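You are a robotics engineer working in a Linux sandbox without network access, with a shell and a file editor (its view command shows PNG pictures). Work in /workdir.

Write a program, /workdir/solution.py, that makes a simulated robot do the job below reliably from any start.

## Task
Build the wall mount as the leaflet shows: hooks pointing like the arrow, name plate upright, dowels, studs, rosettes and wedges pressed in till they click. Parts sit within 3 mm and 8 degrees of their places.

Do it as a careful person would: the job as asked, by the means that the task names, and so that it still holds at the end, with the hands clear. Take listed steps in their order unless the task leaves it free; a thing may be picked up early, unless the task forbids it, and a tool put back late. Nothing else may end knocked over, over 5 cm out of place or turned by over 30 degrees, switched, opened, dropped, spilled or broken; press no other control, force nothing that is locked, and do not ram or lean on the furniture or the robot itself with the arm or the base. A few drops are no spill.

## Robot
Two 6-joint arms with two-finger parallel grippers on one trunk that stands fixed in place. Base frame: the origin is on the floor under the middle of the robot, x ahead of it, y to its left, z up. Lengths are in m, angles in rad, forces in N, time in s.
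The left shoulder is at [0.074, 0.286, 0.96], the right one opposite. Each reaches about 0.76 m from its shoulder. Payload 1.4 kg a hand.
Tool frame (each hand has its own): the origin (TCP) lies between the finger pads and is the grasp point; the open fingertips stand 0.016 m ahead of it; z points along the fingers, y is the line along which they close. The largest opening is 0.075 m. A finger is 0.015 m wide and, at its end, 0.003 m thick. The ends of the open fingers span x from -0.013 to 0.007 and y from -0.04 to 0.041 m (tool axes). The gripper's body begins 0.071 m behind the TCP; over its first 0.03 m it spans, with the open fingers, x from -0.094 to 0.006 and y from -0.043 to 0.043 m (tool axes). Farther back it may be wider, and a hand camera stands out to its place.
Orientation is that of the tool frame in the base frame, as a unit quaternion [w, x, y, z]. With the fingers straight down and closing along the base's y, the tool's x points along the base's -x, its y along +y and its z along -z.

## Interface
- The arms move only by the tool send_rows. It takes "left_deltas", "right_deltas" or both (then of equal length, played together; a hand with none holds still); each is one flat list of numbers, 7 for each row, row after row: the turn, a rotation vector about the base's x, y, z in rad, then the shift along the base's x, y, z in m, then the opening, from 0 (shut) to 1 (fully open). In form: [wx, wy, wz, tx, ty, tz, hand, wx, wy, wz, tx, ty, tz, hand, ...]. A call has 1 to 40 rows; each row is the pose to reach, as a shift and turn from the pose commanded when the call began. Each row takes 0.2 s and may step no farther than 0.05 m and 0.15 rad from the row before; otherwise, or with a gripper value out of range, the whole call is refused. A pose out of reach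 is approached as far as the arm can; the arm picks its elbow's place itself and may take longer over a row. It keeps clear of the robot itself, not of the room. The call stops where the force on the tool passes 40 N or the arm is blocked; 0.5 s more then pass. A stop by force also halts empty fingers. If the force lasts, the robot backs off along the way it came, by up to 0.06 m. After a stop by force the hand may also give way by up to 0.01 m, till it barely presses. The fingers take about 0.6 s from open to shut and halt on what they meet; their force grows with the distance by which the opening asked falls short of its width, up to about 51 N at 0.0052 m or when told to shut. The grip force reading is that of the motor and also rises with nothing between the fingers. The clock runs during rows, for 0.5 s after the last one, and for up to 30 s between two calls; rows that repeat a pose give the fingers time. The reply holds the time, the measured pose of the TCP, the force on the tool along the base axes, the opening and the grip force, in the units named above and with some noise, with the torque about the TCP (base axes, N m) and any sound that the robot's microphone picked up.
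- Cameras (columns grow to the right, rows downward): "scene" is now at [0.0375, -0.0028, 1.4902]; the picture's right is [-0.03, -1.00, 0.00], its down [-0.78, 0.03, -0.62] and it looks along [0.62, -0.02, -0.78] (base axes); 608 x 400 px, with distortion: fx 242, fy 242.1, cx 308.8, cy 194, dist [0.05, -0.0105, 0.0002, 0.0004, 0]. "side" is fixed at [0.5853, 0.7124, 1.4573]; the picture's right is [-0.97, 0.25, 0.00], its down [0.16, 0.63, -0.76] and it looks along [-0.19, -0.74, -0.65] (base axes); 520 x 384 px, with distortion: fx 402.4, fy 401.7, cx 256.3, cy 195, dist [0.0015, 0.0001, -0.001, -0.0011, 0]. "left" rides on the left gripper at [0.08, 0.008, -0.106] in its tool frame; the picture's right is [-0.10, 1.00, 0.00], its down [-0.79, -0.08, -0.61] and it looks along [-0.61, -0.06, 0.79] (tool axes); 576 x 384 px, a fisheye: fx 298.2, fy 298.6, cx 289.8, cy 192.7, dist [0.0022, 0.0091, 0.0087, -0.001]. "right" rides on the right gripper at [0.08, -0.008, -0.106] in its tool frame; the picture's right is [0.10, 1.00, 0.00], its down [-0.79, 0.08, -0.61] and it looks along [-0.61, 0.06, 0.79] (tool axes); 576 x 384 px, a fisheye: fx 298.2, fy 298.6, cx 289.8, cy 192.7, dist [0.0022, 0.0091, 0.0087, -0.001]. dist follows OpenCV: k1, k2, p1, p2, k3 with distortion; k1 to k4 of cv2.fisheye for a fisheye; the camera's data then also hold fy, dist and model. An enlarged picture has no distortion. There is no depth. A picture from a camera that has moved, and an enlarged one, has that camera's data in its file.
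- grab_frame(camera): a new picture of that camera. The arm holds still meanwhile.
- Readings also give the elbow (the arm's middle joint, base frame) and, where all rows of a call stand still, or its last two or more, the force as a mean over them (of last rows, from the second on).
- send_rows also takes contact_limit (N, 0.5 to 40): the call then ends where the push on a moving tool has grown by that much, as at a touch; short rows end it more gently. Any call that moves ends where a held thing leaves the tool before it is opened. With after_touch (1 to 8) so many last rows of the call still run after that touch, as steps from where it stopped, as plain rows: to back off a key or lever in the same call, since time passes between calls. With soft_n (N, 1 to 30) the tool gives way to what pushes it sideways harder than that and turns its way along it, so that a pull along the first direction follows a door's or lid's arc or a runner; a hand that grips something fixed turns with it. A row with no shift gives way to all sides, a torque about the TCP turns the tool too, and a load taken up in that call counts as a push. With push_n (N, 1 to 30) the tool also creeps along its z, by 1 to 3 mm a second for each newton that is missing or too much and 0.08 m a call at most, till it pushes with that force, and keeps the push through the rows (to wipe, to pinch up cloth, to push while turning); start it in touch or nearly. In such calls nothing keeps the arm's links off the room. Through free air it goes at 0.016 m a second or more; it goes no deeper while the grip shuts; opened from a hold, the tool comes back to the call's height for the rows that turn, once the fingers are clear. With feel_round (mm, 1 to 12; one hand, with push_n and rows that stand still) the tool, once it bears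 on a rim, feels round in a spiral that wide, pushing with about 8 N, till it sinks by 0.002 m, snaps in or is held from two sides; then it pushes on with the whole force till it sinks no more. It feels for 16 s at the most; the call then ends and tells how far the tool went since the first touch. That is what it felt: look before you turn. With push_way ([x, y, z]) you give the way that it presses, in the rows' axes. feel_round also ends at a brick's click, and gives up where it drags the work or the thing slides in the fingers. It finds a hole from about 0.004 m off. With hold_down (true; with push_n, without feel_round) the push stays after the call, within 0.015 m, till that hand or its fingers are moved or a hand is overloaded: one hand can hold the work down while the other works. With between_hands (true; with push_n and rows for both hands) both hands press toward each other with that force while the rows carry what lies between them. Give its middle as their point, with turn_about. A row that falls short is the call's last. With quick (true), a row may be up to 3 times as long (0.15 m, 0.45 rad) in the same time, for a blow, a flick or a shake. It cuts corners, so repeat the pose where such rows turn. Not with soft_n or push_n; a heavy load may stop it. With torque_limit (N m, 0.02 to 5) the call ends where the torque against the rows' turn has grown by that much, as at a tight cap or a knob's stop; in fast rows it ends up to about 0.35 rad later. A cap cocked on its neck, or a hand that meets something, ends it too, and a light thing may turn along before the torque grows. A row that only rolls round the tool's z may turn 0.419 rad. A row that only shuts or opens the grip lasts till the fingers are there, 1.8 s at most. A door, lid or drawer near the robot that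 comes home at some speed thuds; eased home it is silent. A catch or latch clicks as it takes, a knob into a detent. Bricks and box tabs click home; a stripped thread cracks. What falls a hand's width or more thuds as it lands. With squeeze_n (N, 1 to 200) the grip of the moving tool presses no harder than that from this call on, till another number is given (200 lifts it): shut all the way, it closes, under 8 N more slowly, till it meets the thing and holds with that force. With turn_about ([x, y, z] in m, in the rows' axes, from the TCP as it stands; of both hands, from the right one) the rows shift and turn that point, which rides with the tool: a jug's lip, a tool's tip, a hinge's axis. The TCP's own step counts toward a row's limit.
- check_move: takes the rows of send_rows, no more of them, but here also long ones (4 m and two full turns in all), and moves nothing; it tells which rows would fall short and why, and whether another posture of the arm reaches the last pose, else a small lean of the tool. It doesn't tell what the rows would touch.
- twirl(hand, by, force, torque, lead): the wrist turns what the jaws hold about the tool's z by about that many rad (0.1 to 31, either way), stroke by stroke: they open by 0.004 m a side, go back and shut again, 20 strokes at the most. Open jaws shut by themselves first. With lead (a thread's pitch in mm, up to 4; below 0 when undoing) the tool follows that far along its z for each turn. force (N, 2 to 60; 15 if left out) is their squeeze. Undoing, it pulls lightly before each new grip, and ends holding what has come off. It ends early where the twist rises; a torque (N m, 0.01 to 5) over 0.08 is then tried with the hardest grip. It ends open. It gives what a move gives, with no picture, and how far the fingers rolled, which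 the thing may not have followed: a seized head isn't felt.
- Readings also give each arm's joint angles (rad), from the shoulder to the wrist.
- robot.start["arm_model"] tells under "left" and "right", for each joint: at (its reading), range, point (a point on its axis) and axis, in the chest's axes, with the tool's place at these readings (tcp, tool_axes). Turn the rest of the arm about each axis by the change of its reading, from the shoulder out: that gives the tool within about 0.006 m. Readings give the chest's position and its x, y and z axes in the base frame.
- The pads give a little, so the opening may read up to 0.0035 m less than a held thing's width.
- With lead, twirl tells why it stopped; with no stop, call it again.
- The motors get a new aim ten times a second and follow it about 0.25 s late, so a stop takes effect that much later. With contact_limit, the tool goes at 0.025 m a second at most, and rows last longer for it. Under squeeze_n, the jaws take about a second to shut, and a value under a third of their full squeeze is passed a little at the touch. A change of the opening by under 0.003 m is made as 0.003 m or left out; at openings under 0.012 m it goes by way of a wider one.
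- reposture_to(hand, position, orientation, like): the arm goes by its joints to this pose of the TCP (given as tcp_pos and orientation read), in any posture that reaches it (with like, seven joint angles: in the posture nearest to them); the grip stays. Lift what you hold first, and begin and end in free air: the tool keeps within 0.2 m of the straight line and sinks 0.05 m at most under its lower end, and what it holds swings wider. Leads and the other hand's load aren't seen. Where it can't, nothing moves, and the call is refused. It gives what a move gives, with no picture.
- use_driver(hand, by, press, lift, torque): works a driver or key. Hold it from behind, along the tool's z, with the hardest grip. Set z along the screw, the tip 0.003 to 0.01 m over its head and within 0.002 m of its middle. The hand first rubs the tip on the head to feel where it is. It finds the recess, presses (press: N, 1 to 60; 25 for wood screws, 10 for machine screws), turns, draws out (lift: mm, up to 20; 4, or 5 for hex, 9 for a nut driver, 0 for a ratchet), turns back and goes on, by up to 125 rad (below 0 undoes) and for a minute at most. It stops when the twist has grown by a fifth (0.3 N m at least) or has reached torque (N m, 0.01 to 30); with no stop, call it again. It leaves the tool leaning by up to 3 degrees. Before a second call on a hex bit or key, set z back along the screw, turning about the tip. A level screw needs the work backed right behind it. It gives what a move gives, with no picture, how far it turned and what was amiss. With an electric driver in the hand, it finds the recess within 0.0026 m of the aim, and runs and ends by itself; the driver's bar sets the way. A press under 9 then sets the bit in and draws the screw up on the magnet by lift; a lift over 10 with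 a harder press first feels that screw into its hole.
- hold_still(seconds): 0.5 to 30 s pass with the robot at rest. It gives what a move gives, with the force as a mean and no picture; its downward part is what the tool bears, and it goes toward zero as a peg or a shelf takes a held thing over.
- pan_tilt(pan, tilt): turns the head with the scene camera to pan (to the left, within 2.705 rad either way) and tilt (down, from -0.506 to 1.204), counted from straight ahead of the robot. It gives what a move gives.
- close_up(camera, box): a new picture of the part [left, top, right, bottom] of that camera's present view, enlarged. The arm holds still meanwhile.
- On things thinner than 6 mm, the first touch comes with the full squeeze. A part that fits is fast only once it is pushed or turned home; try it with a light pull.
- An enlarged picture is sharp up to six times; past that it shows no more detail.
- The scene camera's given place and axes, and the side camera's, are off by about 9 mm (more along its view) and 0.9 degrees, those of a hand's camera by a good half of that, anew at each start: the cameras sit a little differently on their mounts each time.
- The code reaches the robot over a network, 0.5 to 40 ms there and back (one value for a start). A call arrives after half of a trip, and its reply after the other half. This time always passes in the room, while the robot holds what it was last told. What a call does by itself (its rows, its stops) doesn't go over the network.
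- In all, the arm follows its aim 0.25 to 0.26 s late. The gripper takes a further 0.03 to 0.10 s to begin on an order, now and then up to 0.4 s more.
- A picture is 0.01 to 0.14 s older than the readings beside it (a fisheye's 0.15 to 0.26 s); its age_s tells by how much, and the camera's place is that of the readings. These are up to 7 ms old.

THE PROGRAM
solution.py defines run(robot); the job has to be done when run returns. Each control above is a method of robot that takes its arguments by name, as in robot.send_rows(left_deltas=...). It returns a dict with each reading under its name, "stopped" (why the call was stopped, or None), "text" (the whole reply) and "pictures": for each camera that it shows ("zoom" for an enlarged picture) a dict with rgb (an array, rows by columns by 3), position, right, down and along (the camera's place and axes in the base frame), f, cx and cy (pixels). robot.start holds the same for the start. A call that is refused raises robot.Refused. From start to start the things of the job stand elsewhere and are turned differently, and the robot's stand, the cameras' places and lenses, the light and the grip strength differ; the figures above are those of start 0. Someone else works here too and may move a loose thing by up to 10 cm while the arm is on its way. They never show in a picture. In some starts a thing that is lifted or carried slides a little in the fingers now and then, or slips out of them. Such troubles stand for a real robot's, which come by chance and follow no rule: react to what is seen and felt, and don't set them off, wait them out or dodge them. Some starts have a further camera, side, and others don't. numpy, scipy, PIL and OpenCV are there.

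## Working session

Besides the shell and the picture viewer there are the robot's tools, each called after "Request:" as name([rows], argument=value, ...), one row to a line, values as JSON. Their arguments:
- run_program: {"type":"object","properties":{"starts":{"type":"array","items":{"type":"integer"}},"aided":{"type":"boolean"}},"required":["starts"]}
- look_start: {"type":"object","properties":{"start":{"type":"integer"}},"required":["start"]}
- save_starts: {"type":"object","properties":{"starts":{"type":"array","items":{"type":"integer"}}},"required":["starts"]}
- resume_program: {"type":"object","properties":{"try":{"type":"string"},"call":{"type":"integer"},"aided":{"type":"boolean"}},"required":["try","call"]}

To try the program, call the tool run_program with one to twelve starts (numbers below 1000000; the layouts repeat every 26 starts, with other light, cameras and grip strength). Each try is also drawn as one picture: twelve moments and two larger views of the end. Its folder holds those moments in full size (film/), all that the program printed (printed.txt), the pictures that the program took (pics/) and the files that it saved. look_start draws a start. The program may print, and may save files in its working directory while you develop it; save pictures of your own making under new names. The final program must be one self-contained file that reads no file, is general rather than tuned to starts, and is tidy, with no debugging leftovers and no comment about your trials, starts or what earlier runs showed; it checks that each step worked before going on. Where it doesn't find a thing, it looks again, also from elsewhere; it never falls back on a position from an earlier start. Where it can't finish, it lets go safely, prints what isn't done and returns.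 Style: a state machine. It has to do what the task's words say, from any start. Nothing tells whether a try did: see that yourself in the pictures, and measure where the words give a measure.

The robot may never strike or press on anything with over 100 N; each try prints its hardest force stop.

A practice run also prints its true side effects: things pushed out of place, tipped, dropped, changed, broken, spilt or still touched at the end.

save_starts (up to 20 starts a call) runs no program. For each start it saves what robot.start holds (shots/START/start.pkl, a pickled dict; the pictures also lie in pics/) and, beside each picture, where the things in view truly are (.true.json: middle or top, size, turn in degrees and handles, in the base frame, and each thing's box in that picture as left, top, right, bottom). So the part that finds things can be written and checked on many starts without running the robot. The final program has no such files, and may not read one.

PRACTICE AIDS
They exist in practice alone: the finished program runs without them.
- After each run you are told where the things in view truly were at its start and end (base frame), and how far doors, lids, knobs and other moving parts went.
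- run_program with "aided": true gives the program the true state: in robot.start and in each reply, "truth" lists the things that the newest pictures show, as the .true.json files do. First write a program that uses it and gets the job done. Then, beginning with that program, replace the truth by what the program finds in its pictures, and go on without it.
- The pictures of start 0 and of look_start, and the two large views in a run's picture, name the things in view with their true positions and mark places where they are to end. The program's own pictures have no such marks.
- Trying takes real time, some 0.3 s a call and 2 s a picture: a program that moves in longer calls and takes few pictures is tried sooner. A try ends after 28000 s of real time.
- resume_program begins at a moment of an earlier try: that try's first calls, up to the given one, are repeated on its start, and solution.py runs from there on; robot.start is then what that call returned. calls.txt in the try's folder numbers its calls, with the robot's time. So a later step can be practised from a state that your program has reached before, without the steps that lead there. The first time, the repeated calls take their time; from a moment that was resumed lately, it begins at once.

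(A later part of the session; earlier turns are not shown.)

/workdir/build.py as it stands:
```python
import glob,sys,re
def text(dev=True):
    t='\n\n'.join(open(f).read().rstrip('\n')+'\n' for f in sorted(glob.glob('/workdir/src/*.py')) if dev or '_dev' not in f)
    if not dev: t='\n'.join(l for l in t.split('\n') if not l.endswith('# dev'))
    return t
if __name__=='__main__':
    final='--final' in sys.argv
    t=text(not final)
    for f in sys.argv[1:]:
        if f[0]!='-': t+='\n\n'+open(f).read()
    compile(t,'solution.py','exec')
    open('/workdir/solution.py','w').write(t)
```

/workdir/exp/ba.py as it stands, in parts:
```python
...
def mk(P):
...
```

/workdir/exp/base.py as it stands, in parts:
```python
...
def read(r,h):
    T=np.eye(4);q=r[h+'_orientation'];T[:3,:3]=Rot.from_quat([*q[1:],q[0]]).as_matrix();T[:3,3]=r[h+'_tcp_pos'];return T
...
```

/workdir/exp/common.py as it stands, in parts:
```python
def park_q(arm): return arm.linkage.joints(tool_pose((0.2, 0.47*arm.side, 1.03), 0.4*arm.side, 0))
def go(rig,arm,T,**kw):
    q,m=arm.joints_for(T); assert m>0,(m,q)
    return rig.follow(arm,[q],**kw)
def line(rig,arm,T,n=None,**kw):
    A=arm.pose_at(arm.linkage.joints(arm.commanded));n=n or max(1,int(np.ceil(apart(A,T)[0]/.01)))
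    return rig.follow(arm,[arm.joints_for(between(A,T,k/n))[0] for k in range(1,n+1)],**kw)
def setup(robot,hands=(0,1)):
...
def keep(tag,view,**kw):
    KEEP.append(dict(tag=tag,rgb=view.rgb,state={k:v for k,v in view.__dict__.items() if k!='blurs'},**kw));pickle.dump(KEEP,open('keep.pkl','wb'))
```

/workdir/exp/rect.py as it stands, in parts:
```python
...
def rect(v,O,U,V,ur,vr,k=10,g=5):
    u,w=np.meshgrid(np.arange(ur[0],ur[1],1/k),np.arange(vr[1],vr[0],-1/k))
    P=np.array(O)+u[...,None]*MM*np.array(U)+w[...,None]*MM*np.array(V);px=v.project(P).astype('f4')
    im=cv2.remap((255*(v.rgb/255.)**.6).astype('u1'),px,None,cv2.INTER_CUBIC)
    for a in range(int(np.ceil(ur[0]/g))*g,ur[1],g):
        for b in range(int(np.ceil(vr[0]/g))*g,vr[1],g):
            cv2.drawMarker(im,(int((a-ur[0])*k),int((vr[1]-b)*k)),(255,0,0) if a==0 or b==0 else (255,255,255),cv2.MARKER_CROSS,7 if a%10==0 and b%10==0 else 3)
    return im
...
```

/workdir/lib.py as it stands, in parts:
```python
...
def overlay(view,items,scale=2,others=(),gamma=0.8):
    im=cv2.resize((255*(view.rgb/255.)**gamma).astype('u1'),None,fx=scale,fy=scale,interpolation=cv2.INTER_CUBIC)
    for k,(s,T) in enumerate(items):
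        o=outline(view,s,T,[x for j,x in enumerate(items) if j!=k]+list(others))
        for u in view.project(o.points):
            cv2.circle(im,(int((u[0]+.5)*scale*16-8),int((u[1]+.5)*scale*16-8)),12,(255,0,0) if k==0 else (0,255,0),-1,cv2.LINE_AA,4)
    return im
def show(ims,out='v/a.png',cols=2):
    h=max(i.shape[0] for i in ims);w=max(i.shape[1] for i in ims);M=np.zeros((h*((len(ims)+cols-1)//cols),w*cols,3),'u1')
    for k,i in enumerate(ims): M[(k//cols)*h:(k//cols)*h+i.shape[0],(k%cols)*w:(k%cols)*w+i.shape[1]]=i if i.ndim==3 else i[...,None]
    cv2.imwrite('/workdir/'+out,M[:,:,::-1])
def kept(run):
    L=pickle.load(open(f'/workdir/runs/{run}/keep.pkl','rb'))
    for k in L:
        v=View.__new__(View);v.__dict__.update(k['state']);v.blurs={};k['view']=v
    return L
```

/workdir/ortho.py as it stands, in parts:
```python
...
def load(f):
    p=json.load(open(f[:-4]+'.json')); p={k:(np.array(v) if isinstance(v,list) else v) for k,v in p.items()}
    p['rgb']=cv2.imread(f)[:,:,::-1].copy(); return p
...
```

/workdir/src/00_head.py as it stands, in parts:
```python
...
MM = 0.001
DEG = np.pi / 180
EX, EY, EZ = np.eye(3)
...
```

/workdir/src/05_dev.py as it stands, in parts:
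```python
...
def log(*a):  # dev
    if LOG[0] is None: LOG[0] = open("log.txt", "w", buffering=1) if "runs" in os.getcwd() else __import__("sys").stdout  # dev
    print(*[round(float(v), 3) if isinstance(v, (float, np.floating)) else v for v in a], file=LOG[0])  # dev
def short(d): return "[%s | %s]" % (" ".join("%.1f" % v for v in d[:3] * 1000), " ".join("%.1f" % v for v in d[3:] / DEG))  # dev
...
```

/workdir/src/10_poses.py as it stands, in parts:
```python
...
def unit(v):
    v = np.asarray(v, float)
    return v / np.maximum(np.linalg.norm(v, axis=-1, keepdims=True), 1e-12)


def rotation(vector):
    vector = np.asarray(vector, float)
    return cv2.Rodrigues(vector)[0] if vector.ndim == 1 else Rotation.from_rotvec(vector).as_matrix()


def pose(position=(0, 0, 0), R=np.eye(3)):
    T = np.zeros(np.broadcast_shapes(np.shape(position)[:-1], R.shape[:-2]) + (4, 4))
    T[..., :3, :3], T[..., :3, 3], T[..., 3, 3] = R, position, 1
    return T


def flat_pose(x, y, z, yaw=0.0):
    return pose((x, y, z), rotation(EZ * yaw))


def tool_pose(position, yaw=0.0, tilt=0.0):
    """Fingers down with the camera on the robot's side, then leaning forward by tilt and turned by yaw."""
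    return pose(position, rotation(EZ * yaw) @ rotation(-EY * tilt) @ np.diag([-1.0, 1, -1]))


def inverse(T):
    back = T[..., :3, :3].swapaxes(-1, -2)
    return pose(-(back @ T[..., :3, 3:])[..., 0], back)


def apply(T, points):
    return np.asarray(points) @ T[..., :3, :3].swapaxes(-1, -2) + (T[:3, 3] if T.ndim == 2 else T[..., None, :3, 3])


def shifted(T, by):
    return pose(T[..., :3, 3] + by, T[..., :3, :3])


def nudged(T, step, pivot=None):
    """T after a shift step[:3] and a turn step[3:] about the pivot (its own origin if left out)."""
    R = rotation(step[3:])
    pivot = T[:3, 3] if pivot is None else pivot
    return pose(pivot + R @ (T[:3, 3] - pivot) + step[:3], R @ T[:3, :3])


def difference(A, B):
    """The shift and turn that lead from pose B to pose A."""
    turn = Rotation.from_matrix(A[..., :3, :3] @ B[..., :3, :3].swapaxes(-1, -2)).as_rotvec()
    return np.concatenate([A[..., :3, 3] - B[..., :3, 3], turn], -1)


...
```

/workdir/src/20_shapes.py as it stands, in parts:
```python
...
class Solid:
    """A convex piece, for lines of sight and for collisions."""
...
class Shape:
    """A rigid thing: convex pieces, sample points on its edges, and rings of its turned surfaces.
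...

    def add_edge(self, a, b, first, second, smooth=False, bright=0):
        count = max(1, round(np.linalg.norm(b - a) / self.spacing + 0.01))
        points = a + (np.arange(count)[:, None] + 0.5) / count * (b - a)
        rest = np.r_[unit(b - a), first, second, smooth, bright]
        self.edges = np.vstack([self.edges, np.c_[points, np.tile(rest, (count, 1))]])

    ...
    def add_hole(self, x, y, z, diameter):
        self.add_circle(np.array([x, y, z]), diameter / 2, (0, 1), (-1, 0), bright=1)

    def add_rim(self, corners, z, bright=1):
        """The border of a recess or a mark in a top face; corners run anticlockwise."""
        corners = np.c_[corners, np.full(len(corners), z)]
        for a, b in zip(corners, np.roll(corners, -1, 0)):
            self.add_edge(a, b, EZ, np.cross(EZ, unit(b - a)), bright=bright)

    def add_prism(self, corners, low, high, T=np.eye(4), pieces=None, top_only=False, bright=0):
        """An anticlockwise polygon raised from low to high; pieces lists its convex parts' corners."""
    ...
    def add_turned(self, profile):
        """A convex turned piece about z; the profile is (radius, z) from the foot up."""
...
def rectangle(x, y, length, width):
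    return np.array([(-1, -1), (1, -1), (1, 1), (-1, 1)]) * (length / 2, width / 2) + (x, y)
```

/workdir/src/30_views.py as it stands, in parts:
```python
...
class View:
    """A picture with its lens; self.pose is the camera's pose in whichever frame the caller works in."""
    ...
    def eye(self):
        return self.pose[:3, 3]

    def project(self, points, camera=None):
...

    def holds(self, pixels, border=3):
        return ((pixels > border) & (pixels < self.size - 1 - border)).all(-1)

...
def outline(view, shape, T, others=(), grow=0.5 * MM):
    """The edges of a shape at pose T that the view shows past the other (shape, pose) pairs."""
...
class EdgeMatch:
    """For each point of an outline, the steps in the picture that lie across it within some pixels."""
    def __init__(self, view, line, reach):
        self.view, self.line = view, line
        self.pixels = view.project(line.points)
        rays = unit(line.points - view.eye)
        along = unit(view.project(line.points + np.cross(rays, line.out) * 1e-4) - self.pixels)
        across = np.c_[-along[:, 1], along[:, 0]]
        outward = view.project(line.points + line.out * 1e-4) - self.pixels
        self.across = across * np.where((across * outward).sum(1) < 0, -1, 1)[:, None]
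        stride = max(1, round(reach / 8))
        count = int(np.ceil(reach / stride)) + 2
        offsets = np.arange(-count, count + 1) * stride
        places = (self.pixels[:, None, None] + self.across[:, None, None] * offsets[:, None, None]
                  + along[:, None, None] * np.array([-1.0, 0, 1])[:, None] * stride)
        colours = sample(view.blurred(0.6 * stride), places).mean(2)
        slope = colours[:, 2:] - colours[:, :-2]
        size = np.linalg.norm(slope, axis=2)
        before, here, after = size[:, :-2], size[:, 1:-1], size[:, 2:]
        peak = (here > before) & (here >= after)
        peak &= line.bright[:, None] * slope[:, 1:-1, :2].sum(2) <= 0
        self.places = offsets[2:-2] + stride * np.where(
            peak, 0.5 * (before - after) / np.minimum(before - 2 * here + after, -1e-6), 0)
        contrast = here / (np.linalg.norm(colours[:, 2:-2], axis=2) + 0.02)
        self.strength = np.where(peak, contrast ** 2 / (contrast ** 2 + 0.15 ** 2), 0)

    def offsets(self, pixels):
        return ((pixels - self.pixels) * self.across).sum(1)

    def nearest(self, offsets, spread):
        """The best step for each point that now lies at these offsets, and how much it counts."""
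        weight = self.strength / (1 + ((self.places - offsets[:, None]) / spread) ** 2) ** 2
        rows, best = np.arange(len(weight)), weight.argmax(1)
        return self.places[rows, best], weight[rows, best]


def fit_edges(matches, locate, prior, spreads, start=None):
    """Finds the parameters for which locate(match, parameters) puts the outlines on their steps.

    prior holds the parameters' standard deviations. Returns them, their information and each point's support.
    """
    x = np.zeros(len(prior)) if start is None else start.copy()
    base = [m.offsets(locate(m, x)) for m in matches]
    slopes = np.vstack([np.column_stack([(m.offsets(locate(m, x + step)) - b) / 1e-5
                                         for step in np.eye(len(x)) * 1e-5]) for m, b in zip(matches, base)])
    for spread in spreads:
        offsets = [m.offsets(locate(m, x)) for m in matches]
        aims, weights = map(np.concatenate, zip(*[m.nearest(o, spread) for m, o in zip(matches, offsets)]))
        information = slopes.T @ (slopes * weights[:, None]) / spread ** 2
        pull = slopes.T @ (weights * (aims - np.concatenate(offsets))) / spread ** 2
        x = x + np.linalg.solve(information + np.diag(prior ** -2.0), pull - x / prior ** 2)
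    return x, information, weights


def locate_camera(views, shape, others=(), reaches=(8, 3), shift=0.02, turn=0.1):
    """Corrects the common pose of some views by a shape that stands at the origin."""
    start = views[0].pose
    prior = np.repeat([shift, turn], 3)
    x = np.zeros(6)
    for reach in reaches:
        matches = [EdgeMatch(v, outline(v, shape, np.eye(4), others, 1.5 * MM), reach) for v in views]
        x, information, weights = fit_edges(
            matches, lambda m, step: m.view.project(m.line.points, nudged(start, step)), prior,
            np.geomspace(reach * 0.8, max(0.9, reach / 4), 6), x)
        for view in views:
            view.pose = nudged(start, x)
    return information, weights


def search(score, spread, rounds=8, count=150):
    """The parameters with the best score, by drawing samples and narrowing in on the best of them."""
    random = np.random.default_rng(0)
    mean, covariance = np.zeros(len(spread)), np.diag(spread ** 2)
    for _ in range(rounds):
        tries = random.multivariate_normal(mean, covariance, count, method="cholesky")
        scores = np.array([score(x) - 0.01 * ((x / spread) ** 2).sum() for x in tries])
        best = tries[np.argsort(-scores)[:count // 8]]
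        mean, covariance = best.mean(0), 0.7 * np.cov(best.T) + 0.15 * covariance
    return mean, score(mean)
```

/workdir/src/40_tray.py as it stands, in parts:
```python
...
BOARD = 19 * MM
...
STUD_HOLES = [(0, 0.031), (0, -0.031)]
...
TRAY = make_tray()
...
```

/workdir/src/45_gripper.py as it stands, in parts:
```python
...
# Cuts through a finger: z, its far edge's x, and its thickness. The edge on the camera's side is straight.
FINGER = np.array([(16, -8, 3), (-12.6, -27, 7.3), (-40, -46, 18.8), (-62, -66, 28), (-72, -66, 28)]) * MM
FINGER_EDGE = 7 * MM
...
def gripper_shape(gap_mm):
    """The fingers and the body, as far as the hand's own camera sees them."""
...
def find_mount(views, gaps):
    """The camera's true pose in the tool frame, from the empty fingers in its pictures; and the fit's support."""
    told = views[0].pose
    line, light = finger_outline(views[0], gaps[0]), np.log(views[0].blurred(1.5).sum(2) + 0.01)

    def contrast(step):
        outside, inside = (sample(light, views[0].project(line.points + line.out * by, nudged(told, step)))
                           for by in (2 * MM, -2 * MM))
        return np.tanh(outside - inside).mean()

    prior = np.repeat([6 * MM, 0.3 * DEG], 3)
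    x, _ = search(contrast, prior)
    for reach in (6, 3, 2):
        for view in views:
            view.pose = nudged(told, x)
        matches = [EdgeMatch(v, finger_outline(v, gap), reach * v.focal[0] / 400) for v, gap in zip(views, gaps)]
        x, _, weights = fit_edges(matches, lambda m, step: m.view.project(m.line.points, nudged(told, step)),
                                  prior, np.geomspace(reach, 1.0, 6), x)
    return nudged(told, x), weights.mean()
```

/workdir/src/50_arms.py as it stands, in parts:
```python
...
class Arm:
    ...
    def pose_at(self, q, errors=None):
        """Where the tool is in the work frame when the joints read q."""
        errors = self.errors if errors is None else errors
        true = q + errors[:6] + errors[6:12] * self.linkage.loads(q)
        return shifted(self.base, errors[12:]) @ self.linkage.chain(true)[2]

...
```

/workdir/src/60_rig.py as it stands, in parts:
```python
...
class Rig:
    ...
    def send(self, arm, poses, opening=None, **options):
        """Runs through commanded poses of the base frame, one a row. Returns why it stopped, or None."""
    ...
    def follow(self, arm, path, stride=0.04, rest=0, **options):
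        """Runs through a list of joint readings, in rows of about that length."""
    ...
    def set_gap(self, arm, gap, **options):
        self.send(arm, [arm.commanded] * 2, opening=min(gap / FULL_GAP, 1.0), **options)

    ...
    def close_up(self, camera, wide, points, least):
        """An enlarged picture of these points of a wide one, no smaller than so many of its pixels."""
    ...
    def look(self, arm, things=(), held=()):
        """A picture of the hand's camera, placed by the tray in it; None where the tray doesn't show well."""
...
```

View /workdir/v/a.png

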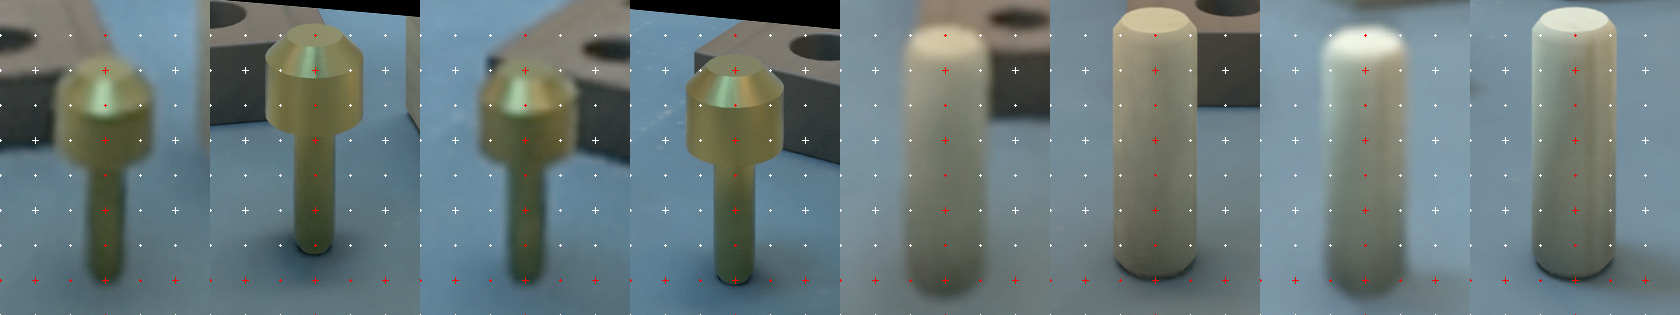

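```bash
cd /workdir
cat > exp/meas.py <<'E'
from ba import *
from rect import rect
D=pickle.load(open('/tmp/cal2.pkl','rb'))
def views(run,P,maxd=.26):
    V=[]
    for d in D:
        if d['run']==run and d['l']['tag']=='cal' and d['q']>.6:
            v=View(d['l']['pic']);v.pose=d['pose'];v.oth=[(gripper_shape(75),v.pose@d['ct']),(TRAY,np.eye(4))]
            if np.linalg.norm(v.eye-P)<maxd and v.holds(v.project(np.array([P])),20)[0]: V.append(v)
    return V
def fit(V,mk,P,T,free,reaches=(5,4,3,3,2,2),fixed=()):
    keys=[k for k in P if k not in fixed];P=dict(P)
    for reach in reaches:
        S=mk(P);J=[];R=[];W=[]
        for v in V:
            line=outline(v,S,T,v.oth)
            if len(line.points)<5: continue
            r=reach*v.focal[0]/300 if v.fisheye else reach*3
            m=EdgeMatch(v,line,r);a,w=m.nearest(np.zeros(len(line.points)),r/2);c=[]
            for e in free: c.append(m.offsets(v.project(apply(nudged(T,np.eye(6)[e]*1e-5)@inverse(T),line.points)))/1e-5)
            for q in keys:
                l2=outline(v,mk({**P,q:P[q]+.02}),T,v.oth);k=cKDTree(np.c_[l2.points,l2.out*.002]).query(np.c_[line.points,line.out*.002])
                o=m.offsets(v.project(l2.points[k[1]]))/2e-5;c.append(np.where(k[0]<1e-4,o,0))
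            J.append(np.array(c).T);R.append(a);W.append(w)
        J=np.vstack(J);R=np.concatenate(R);W=np.concatenate(W)
        pr=np.r_[[.01 if e<3 else .2 for e in free],[.0005]*len(keys)]
        x=np.linalg.solve(J.T@(J*W[:,None])+np.diag(pr**-2.),J.T@(W*R));s=np.zeros(6);s[list(free)]=x[:len(free)];T=nudged(T,s)
        for q,d in zip(keys,x[len(free):]): P[q]+=d*1000
    print(len(V),len(W),W.mean().round(2),{k:round(float(v),2) for k,v in P.items()},T[:3,3]*1000,T[:3,2]);return P,T
def rosette(P):
    g=type('P',(),P);s=Shape(.0015)
    s.add_turned(np.array([(g.r-1.3,0),(g.r,1.5),(g.r,g.h0)])*MM)
    a=np.linspace(0,.95,5);s.add_turned(np.array([(g.R,g.h0),*zip(g.R*(1-a),g.h1+(g.h2-g.h1)*(1-(1-a)**2))])*MM);return s
if __name__=='__main__':
    K=kept('008_start11');ims=[]
    P0=dict(r=6,R=15,h0=12,h1=21,h2=25)
    # upright rosette from the plate close-ups and calibration views
    def tri(obs):
        A=np.zeros((3,3));b=np.zeros(3)
        for v,p in obs:
            d=unit(v.pose[:3,:3]@np.r_[(np.array(p)-v.middle)/v.focal,1]);M=np.eye(3)-np.outer(d,d);A+=M;b+=M@v.eye
        return np.linalg.solve(A,b)
    c=tri([(K[17]['view'],(338/.66,335/.66)),(K[19]['view'],(231/.66,346/.66))]);print(c)
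    V=views('006_start11',c,.3)+[K[i]['view'] for i in(14,16,18)]
    for v in V[-3:]: v.oth=[(TRAY,np.eye(4))]
    P,T=fit(V,rosette,P0,pose((c[0],c[1],0)),(0,1),(6,6,4,3,3,2,2,2))
    for v in V[-2:]+V[:4]:
        d=unit((T[:3,3]-v.eye)*(1,1,0));ims.append(rect(v,T[:3,3],np.cross(d,EZ),EZ,(-22,22),(-5,40),6))
    c=tri([(K[13]['view'],(255/.66,260/.66)),(K[15]['view'],(225/.66,255/.66))]);print(c)
    v=K[13]['view'];v.oth=[];
    T=pose(c,rotation(np.cross(EZ,unit((v.pose[:3,:3]@(-1,0,0))*(1,1,0)))*55*DEG));T=shifted(T,-T[:3,2]*.016)
    P,T=fit([v],rosette,P,T,range(6),(12,12,8,8,6,6),fixed=list(P))
    P,T=fit([v],rosette,P,T,range(6),(6,6,4,4,3,3,2,2,2),fixed=['R'])
    show([np.vstack([np.hstack(ims[:3]),np.hstack(ims[3:])]),overlay(v,[(rosette(P),T)],1,gamma=.5)])
E
./py exp/meas.py
```

```text
[-0.1288  0.0581  0.0179]Traceback (most recent call last):
  File "/workdir/exp/meas.py", line 44, in <module>
    V=views('006_start11',c,.3)+[K[i]['view'] for i in(14,16,18)]
      ~~~~~^^^^^^^^^^^^^^^^^^^^
  File "/workdir/exp/meas.py", line 8, in views
    v=View(d['l']['pic']);v.pose=d['pose'];v.oth=[(gripper_shape(75),v.pose@d['ct']),(TRAY,np.eye(4))]
  File "/workdir/src/30_views.py", line 10, in __init__
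    self.rgb = picture["rgb"]
               ~~~~~~~^^^^^^^
TypeError: 'NoneType' object is not subscriptable
```

```bash
cd /workdir && sed -i "s|^def views(run,P,maxd=.26):|LG={r:pickle.load(open(f'runs/{r}/log.pkl','rb')) for r in('006_start11','006_start19')}\ndef views(run,P,maxd=.26):|; s|View(d\['l'\]\['pic'\])|View(LG[run][d['i']]['pic'])|" exp/meas.py && ./py exp/meas.py
```

```text
[-0.1288  0.0581  0.0179]
12 1234 0.59 {'r': 6.31, 'R': 14.29, 'h0': 11.33, 'h1': 19.53, 'h2': 28.81} [-128.9965   57.9031    0.    ] [0. 0. 1.]
[-0.1793  0.1168  0.0168]
1 119 0.32 {'r': 6.31, 'R': 14.29, 'h0': 11.33, 'h1': 19.53, 'h2': 28.81} [-171.2932  127.3243   10.7527] [-0.7104 -0.4709  0.523 ]
1 121 0.18 {'r': 6.37, 'R': 14.29, 'h0': 10.49, 'h1': 18.42, 'h2': 29.17} [-171.7074  127.3838   11.1262] [-0.6946 -0.5042  0.5132]
```

View /workdir/v/a.png

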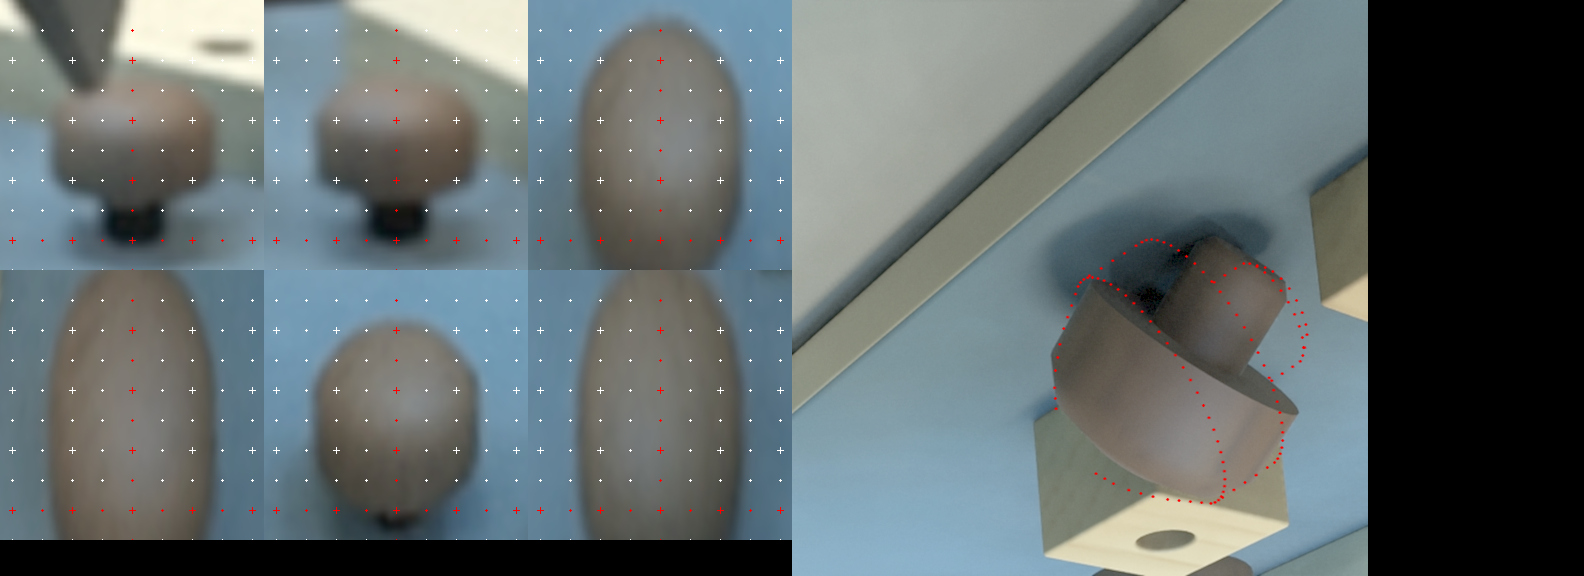

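```bash
cd /workdir && cat > /tmp/a.py <<'E'
from lib import *
from rect import rect
K=kept('008_start11');ims=[]
def side(i,P,ur,vr,k):
    v=K[i]['view'];d=unit((np.array(P)-v.eye)*(1,1,0));return rect(v,P,np.cross(d,EZ),EZ,ur,vr,k)
for i in(17,19): ims.append(side(i,(-.129,.058,0),(-18,18),(-5,35),12))
k=K[33];T=k['tool'];v=k['view'];s=np.sign((v.eye-T[:3,3])@T[:3,1]);ims.append(rect(v,apply(T,(0,s*.012,0)),T[:3,0],-T[:3,2],(-110,110),(-30,160),2.8,10))
v=K[19]['view'];T=flat_pose(-.178,-.052,.009,-64*DEG);ims.append(rect(v,T[:3,3],-T[:3,1],T[:3,0],(-50,50),(-25,25),6))
v=K[30]['view'];ims.append(rect(v,(-.075,-.378,.014),-EY,EX,(-20,20),(-20,20),10))
show([np.hstack(ims[:2]),ims[2],ims[3],ims[4]],cols=2)
E
./py /tmp/a.py
```

```text
(no output)
```

View /workdir/v/a.png

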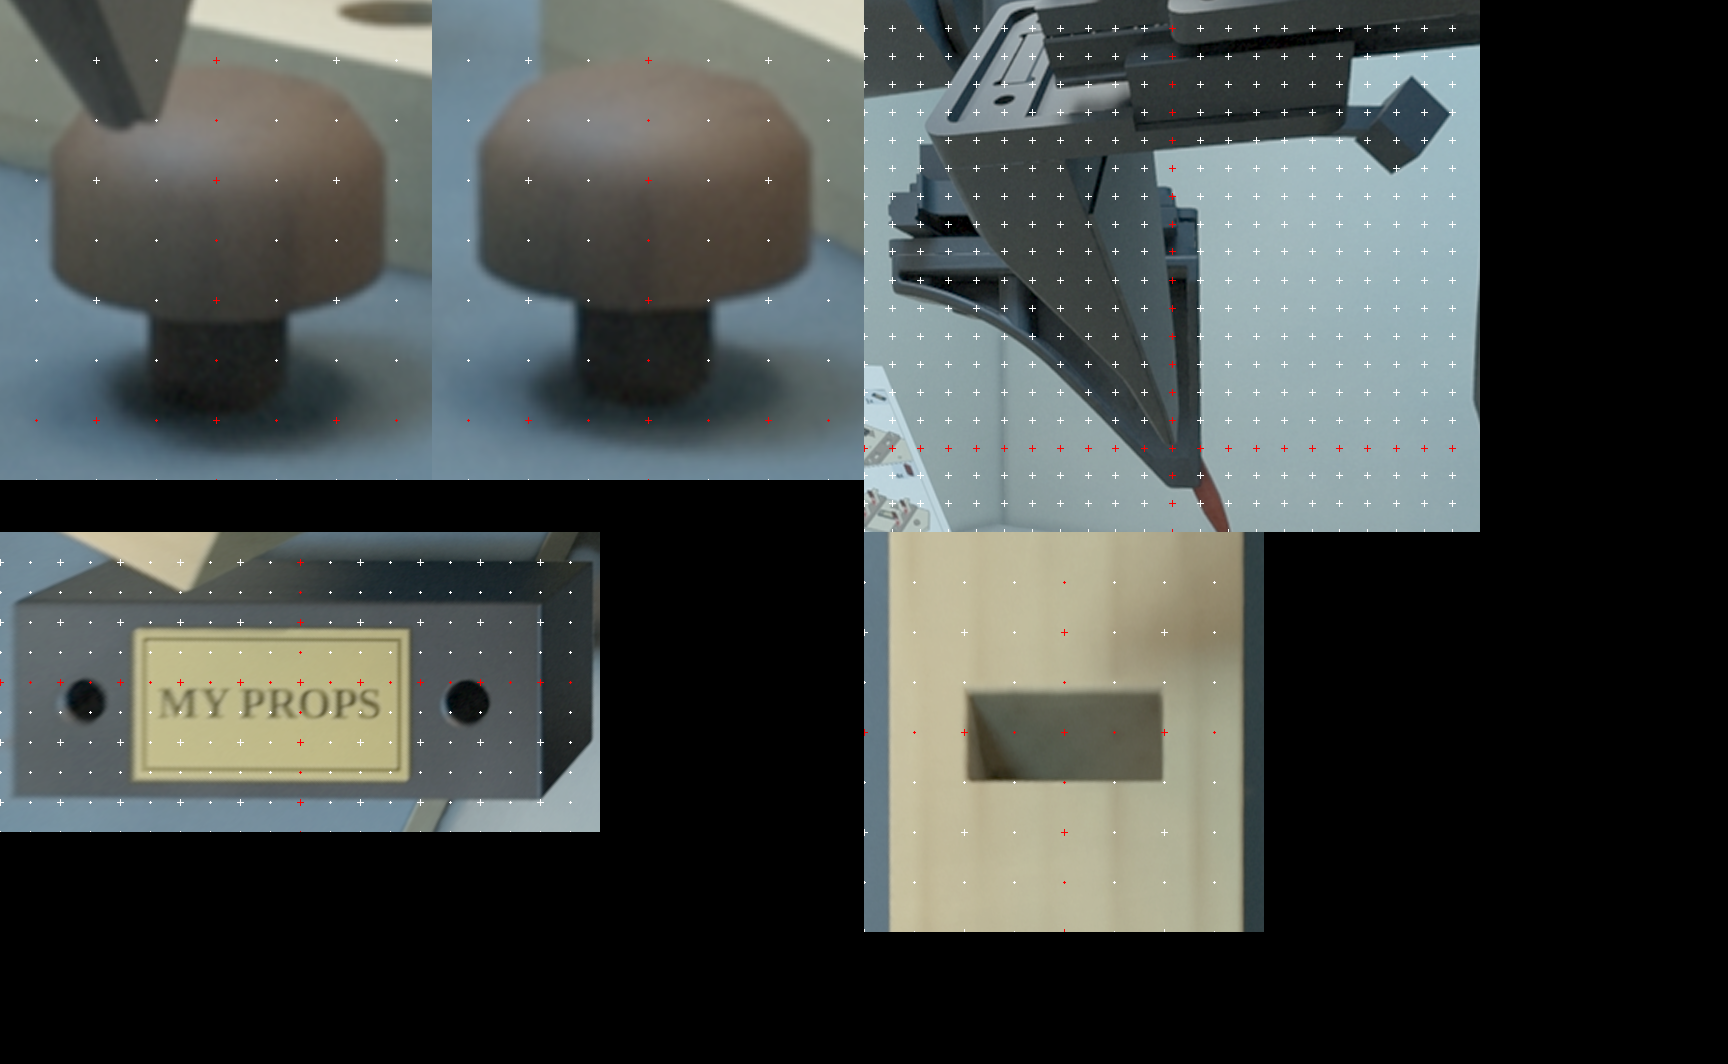

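```bash
cd /workdir
cat > src/42_parts.py <<'E'
# ---------------------------------------------------------------- the parts
# A part's origin is the middle of its foot; its axes are the work frame's once it is fitted.

def turned_shape(*profiles):
    shape = Shape(1.5 * MM)
    for profile in profiles:
        shape.add_turned(np.array(profile) * MM)
    return shape


def hook_shape():
    shape = Shape(3 * MM)
    profile = [(-12, 0), (12, 0), (12, 49.3), (17.5, 55), (23.8, 55.4), (26.7, 57.3), (28, 60.5), (27.6, 64.3),
               (25.7, 67.8), (21.9, 69.8), (-4.7, 70), (-9.1, 68.4), (-11.4, 65.9), (-12, 62.4)]
    shape.add_prism(np.array(profile) * MM, -9.5 * MM, 9.5 * MM, pose(R=rotation(EX * np.pi / 2)),
                    pieces=[(0, 1, 2, 13), (2, 3, 9, 10, 11, 12, 13), range(3, 10)])
    return shape


def wedge_shape():
    shape = Shape(2 * MM)
    foot, waist, top = (np.c_[rectangle(0, 0, thick, wide), np.full(4, z)] * MM
                        for thick, wide, z in ((4.2, 15.2, 0), (7, 18, 9.5), (7, 18, 36)))
    for low, high in ((foot, waist), (waist, top)):
        sides = unit(np.cross(np.roll(low, -1, 0) - low, high - low))
        for i in range(4):
            shape.add_edge(low[i], high[i], sides[i - 1], sides[i])
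            if low is foot:
                shape.add_edge(low[i - 1], low[i], -EZ, sides[i - 1])
            else:
                shape.add_edge(high[i - 1], high[i], EZ, sides[i - 1])
    shape.solids.append(Solid(np.vstack([foot, waist, top])))
    return shape


def batten_shape():
    shape = Shape(3 * MM)
    shape.add_prism(rectangle(0, 0, 0.186, 0.04), 0, 14 * MM)
    for side in (-1, 1):
        shape.add_hole(side * 0.079, 0, 14 * MM, 13.4 * MM)
        shape.add_rim(rectangle(side * 0.041, 0, 32.8 * MM, 20.3 * MM), 14 * MM, bright=0)
    return shape


def plate_shape():
    shape = Shape(2 * MM)
    shape.add_prism(rectangle(0, 0, 0.032, 0.086), 0, 9 * MM)
    shape.add_rim(rectangle(0, 0, 24.8 * MM, 45 * MM), 9 * MM, bright=-1)
    for x, y in STUD_HOLES:
        shape.add_hole(x, y, 9 * MM, 7.4 * MM)
    return shape


SHAPES = {
    "dowel": turned_shape([(4.7, 0), (6, 1.5), (6, 32.5), (4.7, 34)]),
    "stud": turned_shape([(2, 0), (3, 1.4), (3, 18)], [(7, 18), (7, 26.8), (4, 30)]),
    "rosette": turned_shape([(4.7, 0), (6, 1.5), (6, 11)], [(14, 11), (14, 20), (10, 24)]),
    "hook": hook_shape(), "wedge": wedge_shape(), "batten": batten_shape(), "plate": plate_shape()}
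E
python3 - <<'E'
p='/workdir/src/30_views.py';t=open(p).read()
t=t.replace('''def search(score''','''def fit_pose(views, shape, T, freedom, others=(), reaches=(4 * MM, 1.5 * MM)):
    """Moves a shape onto its edges in the views. The rows of freedom are the shifts and turns that it is likely to need.

    Returns the pose and the edges' support.
    """
    x, weights = np.zeros(len(freedom)), np.zeros(1)
    pivot = apply(T, shape.middle)
    for reach in reaches:
        now = nudged(T, x @ freedom, pivot)
        pixels = [max(2.0, reach * view.scale_at(pivot)) for view in views]
        matches = [EdgeMatch(v, outline(v, shape, now, others), p) for v, p in zip(views, pixels)]
        if sum(len(m.pixels) for m in matches) < 8:
            return T, np.zeros(1)
        back = inverse(now)
        x, _, weights = fit_edges(
            matches, lambda m, step: m.view.project(apply(nudged(T, step @ freedom, pivot) @ back, m.line.points)),
            np.ones(len(x)), np.geomspace(0.8, 0.35, 5), x)
    return nudged(T, x @ freedom, pivot), weights


def search(score''')
t=t.replace('''        self.view, self.line = view, line
''','''        self.view, self.line, self.reach = view, line, reach
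''')
t=t.replace('''        weight = self.strength / (1 + ((self.places - offsets[:, None]) / spread) ** 2) ** 2''','''        weight = self.strength / (1 + ((self.places - offsets[:, None]) / (spread * self.reach)) ** 2) ** 2''')
t=t.replace('''    prior holds the parameters' standard deviations. Returns them, their information and each point's support.''','''    prior holds the parameters' standard deviations; spreads are the tolerances of the rounds, as shares of
    the reach. Returns the parameters, their information and each point's support.''')
t=t.replace('''        information = slopes.T @ (slopes * weights[:, None]) / spread ** 2
        pull = slopes.T @ (weights * (aims - np.concatenate(offsets))) / spread ** 2
''','''        trust = weights / (spread * reaches) ** 2
        information = slopes.T @ (slopes * trust[:, None])
        pull = slopes.T @ (trust * (aims - np.concatenate(offsets)))
''')
t=t.replace('''    base = [m.offsets(locate(m, x)) for m in matches]
    slopes = np.vstack([np.column_stack([(m.offsets(locate(m, x + step)) - b) / 1e-5
                                         for step in np.eye(len(x)) * 1e-5]) for m, b in zip(matches, base)])
''','''    base = [m.offsets(locate(m, x)) for m in matches]
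    slopes = np.vstack([np.column_stack([(m.offsets(locate(m, x + step)) - b) / step.sum()
                                         for step in np.diag(prior * 0.01)]) for m, b in zip(matches, base)])
    reaches = np.concatenate([np.full(len(m.pixels), m.reach) for m in matches])
''')
t=t.replace("np.geomspace(reach * 0.8, max(0.9, reach / 4), 6), x)","np.geomspace(0.8, max(0.9 / reach, 0.25), 6), x)")
t=t.replace('''    def holds(self''','''    def scale_at(self, point):
        """Pixels to the metre at a point's distance."""
        ray = point - self.eye
        return self.focal[0] / (np.linalg.norm(ray) if self.fisheye else ray @ self.pose[:3, 2])

    def holds(self''')
open(p,'w').write(t)
p='/workdir/src/45_gripper.py';t=open(p).read()
t=t.replace("np.geomspace(reach, 1.0, 6), x)","np.geomspace(1.0, 0.4, 6), x)")
t=t.replace("FINGER = np.array([(16, -8, 3), (-12.6, -27, 7.3), (-40, -46, 18.8), (-62, -66, 28), (-72, -66, 28)]) * MM","FINGER = np.array([(16, -5, 3), (-12.6, -31, 7.3), (-38, -56, 18), (-48, -73, 22), (-54, -95, 25),\n                   (-72, -95, 28)]) * MM")
open(p,'w').write(t)
p='/workdir/src/20_shapes.py';t=open(p).read()
t=t.replace('''    def add_edge(self''','''    @functools.cached_property
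    def corners(self):
        return np.vstack([solid.corners for solid in self.solids])

    @functools.cached_property
    def middle(self):
        return (self.corners.min(0) + self.corners.max(0)) / 2

    def add_edge(self''')
open(p,'w').write(t)
E
sed -i 's/return rig.follow(arm,\[q\],\*\*kw)/return rig.follow(arm,[q],**{"rest":2,**kw})/; s/for k in range(1,n+1)\],\*\*kw)/for k in range(1,n+1)],**{"rest":2,**kw})/' exp/common.py
cat >> exp/common.py <<'E'
def inhand(rig,arm,name,G,tag='',sd=(2,2,3)):
    """G: part pose in the tool frame."""
    S=SHAPES[name];g=gripper_shape(round(arm.gap/MM));v=rig.look(arm,held=[(S,G)])
    if v is None: log('no tray');return None,G
    tool=v.pose@inverse(arm.mount);T=tool@G
    z=rig.close_up(arm.hand,v,apply(T,S.middle+(S.corners-S.middle)*1.4),64)
    R=tool[:3,:3];o=np.zeros(3)
    F=np.array([[*R[:,0]*sd[0]*MM,*o],[*R[:,2]*sd[1]*MM,*o],[*o,*R[:,1]*sd[2]*DEG],[*R[:,1]*.7*MM,*o],[*o,*R[:,0]*.5*DEG],[*o,*R[:,2]*.5*DEG]])
    U,w=fit_pose([z],S,T,F,[(g,tool),(TRAY,np.eye(4))],(3*MM,1.2*MM,.6*MM))
    G2=inverse(tool)@U;keep(tag,z,T=U,tool=tool,name=name,gap=arm.gap)
    log('inhand',tag,short(difference(G2,G)),len(w),w.mean(),'foot',(U[:3,3]*1000).round(1),'axis',(U[:2,2]/DEG).round(1))
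    return tool,G2
def standing(rig,arm,name,T,tag=''):
    S=SHAPES[name];v=rig.look(arm);tool=v.pose@inverse(arm.mount)
    F=np.diag([3*MM,3*MM,.2*MM,0,0,5*DEG])[[0,1,2,5]]
    U,w=fit_pose([v],S,T,F,[(gripper_shape(round(arm.gap/MM)),tool),(TRAY,np.eye(4))]);keep(tag,v,T=U,tool=tool,name=name,gap=arm.gap)
    log('standing',tag,short(difference(U,T)),len(w),w.mean());return U,tool
def goto(rig,arm,T,tool,**kw):
    """Moves to T, given that the tool is now truly at tool."""
    off=difference(tool,arm.pose_at(arm.q));return line(rig,arm,nudged(T,-off),**kw)
def pick(rig,arm,name,T,grasp,width):
    G=T@grasp;go(rig,arm,shifted(G,EZ*.09),rest=0);rig.set_gap(arm,width+.014);line(rig,arm,shifted(G,EZ*.025))
    T,tool=standing(rig,arm,name,T,'pre');goto(rig,arm,T@grasp,tool);rig.set_gap(arm,0)
    tool,H=inhand(rig,arm,name,inverse(grasp),'grip');line(rig,arm,shifted(T@grasp,EZ*.1),rest=0);return H
def hover(rig,arm,name,H,goal,height,rounds=2):
    P=shifted(goal,EZ*height);G=P@inverse(H);go(rig,arm,shifted(G,EZ*.07),rest=0);line(rig,arm,G)
    for k in range(rounds):
        tool,H=inhand(rig,arm,name,H,'hover',(1,1,2));goto(rig,arm,P@inverse(H),tool)
    tool,H=inhand(rig,arm,name,H,'hover',(1,1,2));return tool,H
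E
cat > exp/e4.py <<'E'
def run(robot):
    rig=setup(robot,(1,));L,R=rig.arms
    for k,(P,hole,yaw,tilt,off) in enumerate((((-.16,-.231),(-.079,-.075),20,10,0),((.104,-.277),(.079,-.075),0,35,0),((.096,-.361),(-.079,.075),30,35,2.5*MM))):
        T=flat_pose(*P,0,yaw*DEG);grasp=tool_pose((0,0,.028),0,tilt*DEG)@pose((0,0,-.009))
        H=pick(rig,R,'dowel',T,grasp,.012)
        goal=flat_pose(hole[0],hole[1]+off,BOARD,np.arctan2(hole[1]+.25,hole[0]+.48))
        tool,H=hover(rig,R,'dowel',H,goal,3*MM)
        if k==0:
            for lim in(5,10,20,30):
                goto(rig,R,shifted(goal,-EZ*.024)@inverse(H),tool,contact_limit=lim);log(rig.reply['text'].split('\n')[-1]);tool,H=inhand(rig,R,'dowel',H,'in%d'%lim)
        elif k==1:
            for f in(5,15,25):
                rig.send(R,[R.commanded]*10,push_n=f,push_way=[0,0,-1]);R.commanded=R.read;tool,H=inhand(rig,R,'dowel',H,'push%d'%f)
        else:
            rig.send(R,[R.commanded]*3,push_n=20,push_way=[0,0,-1],feel_round=4);R.commanded=R.read;tool,H=inhand(rig,R,'dowel',H,'feel')
        rig.set_gap(R,.026);rig.send(R,[R.commanded]*3);line(rig,R,shifted(R.pose_at(R.q),EZ*.08))
    rig.follow(R,[park_q(R)])
E
python3 build.py exp/common.py exp/e4.py
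```

```text
(no output)
```

Request:
run_program(starts=[11])

```text
start 11: the program ran to its end; ended at 142 s after 114 calls; force stops 0; side effects: none; picture: runs/009_start11/film.png
truly, at the start (base frame, m): walnut batten middle [0.518, 0.193, 0.758], turned -90.0 degrees; pine hook middle [0.415, 0.14, 0.786], turned -178.0 degrees; pine hook middle [0.509, 0.286, 0.786], turned 5.0 degrees; walnut batten middle [0.518, -0.297, 0.758], turned -90.0 degrees; pine hook middle [0.603, 0.328, 0.786], turned -70.0 degrees; pine hook middle [0.377, 0.243, 0.786], turned -22.0 degrees; name plate middle [0.36, -0.104, 0.755], turned -154.0 degrees; maple dowel middle [0.34, -0.387, 0.768], turned -166.0 degrees; maple dowel middle [0.378, -0.283, 0.768], turned -44.0 degrees; maple dowel middle [0.634, -0.413, 0.768], turned -27.0 degrees; maple dowel middle [0.642, -0.329, 0.768], turned 5.0 degrees; red wedge middle [0.393, -0.43, 0.769], turned -90.0 degrees; red wedge middle [0.463, -0.43, 0.769], turned -90.0 degrees; red wedge middle [0.533, -0.43, 0.769], turned -90.0 degrees; red wedge middle [0.603, -0.43, 0.769], turned -90.0 degrees; brass stud middle [0.388, 0.183, 0.766], turned 153.0 degrees
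truly, at the end (base frame, m): walnut batten middle [0.518, 0.193, 0.758], turned -90.0 degrees; pine hook middle [0.415, 0.14, 0.786], turned -178.0 degrees; pine hook middle [0.509, 0.286, 0.786], turned 5.0 degrees; walnut batten middle [0.518, -0.297, 0.758], turned -90.0 degrees; pine hook middle [0.603, 0.328, 0.786], turned -70.0 degrees; pine hook middle [0.377, 0.243, 0.786], turned -22.0 degrees; name plate middle [0.36, -0.104, 0.755], turned -154.0 degrees; maple dowel middle [0.34, -0.387, 0.768], turned -166.0 degrees; maple dowel middle [0.46, -0.127, 0.774], turned -40.0 degrees; maple dowel middle [0.462, 0.028, 0.787], turned -17.0 degrees; maple dowel middle [0.618, -0.127, 0.773], turned 24.0 degrees; red wedge middle [0.393, -0.43, 0.769], turned -90.0 degrees; red wedge middle [0.463, -0.43, 0.769], turned -90.0 degrees; red wedge middle [0.533, -0.43, 0.769], turned -90.0 degrees; red wedge middle [0.603, -0.43, 0.769], turned -90.0 degrees; brass stud middle [0.388, 0.183, 0.766], turned 153.0 degrees
```

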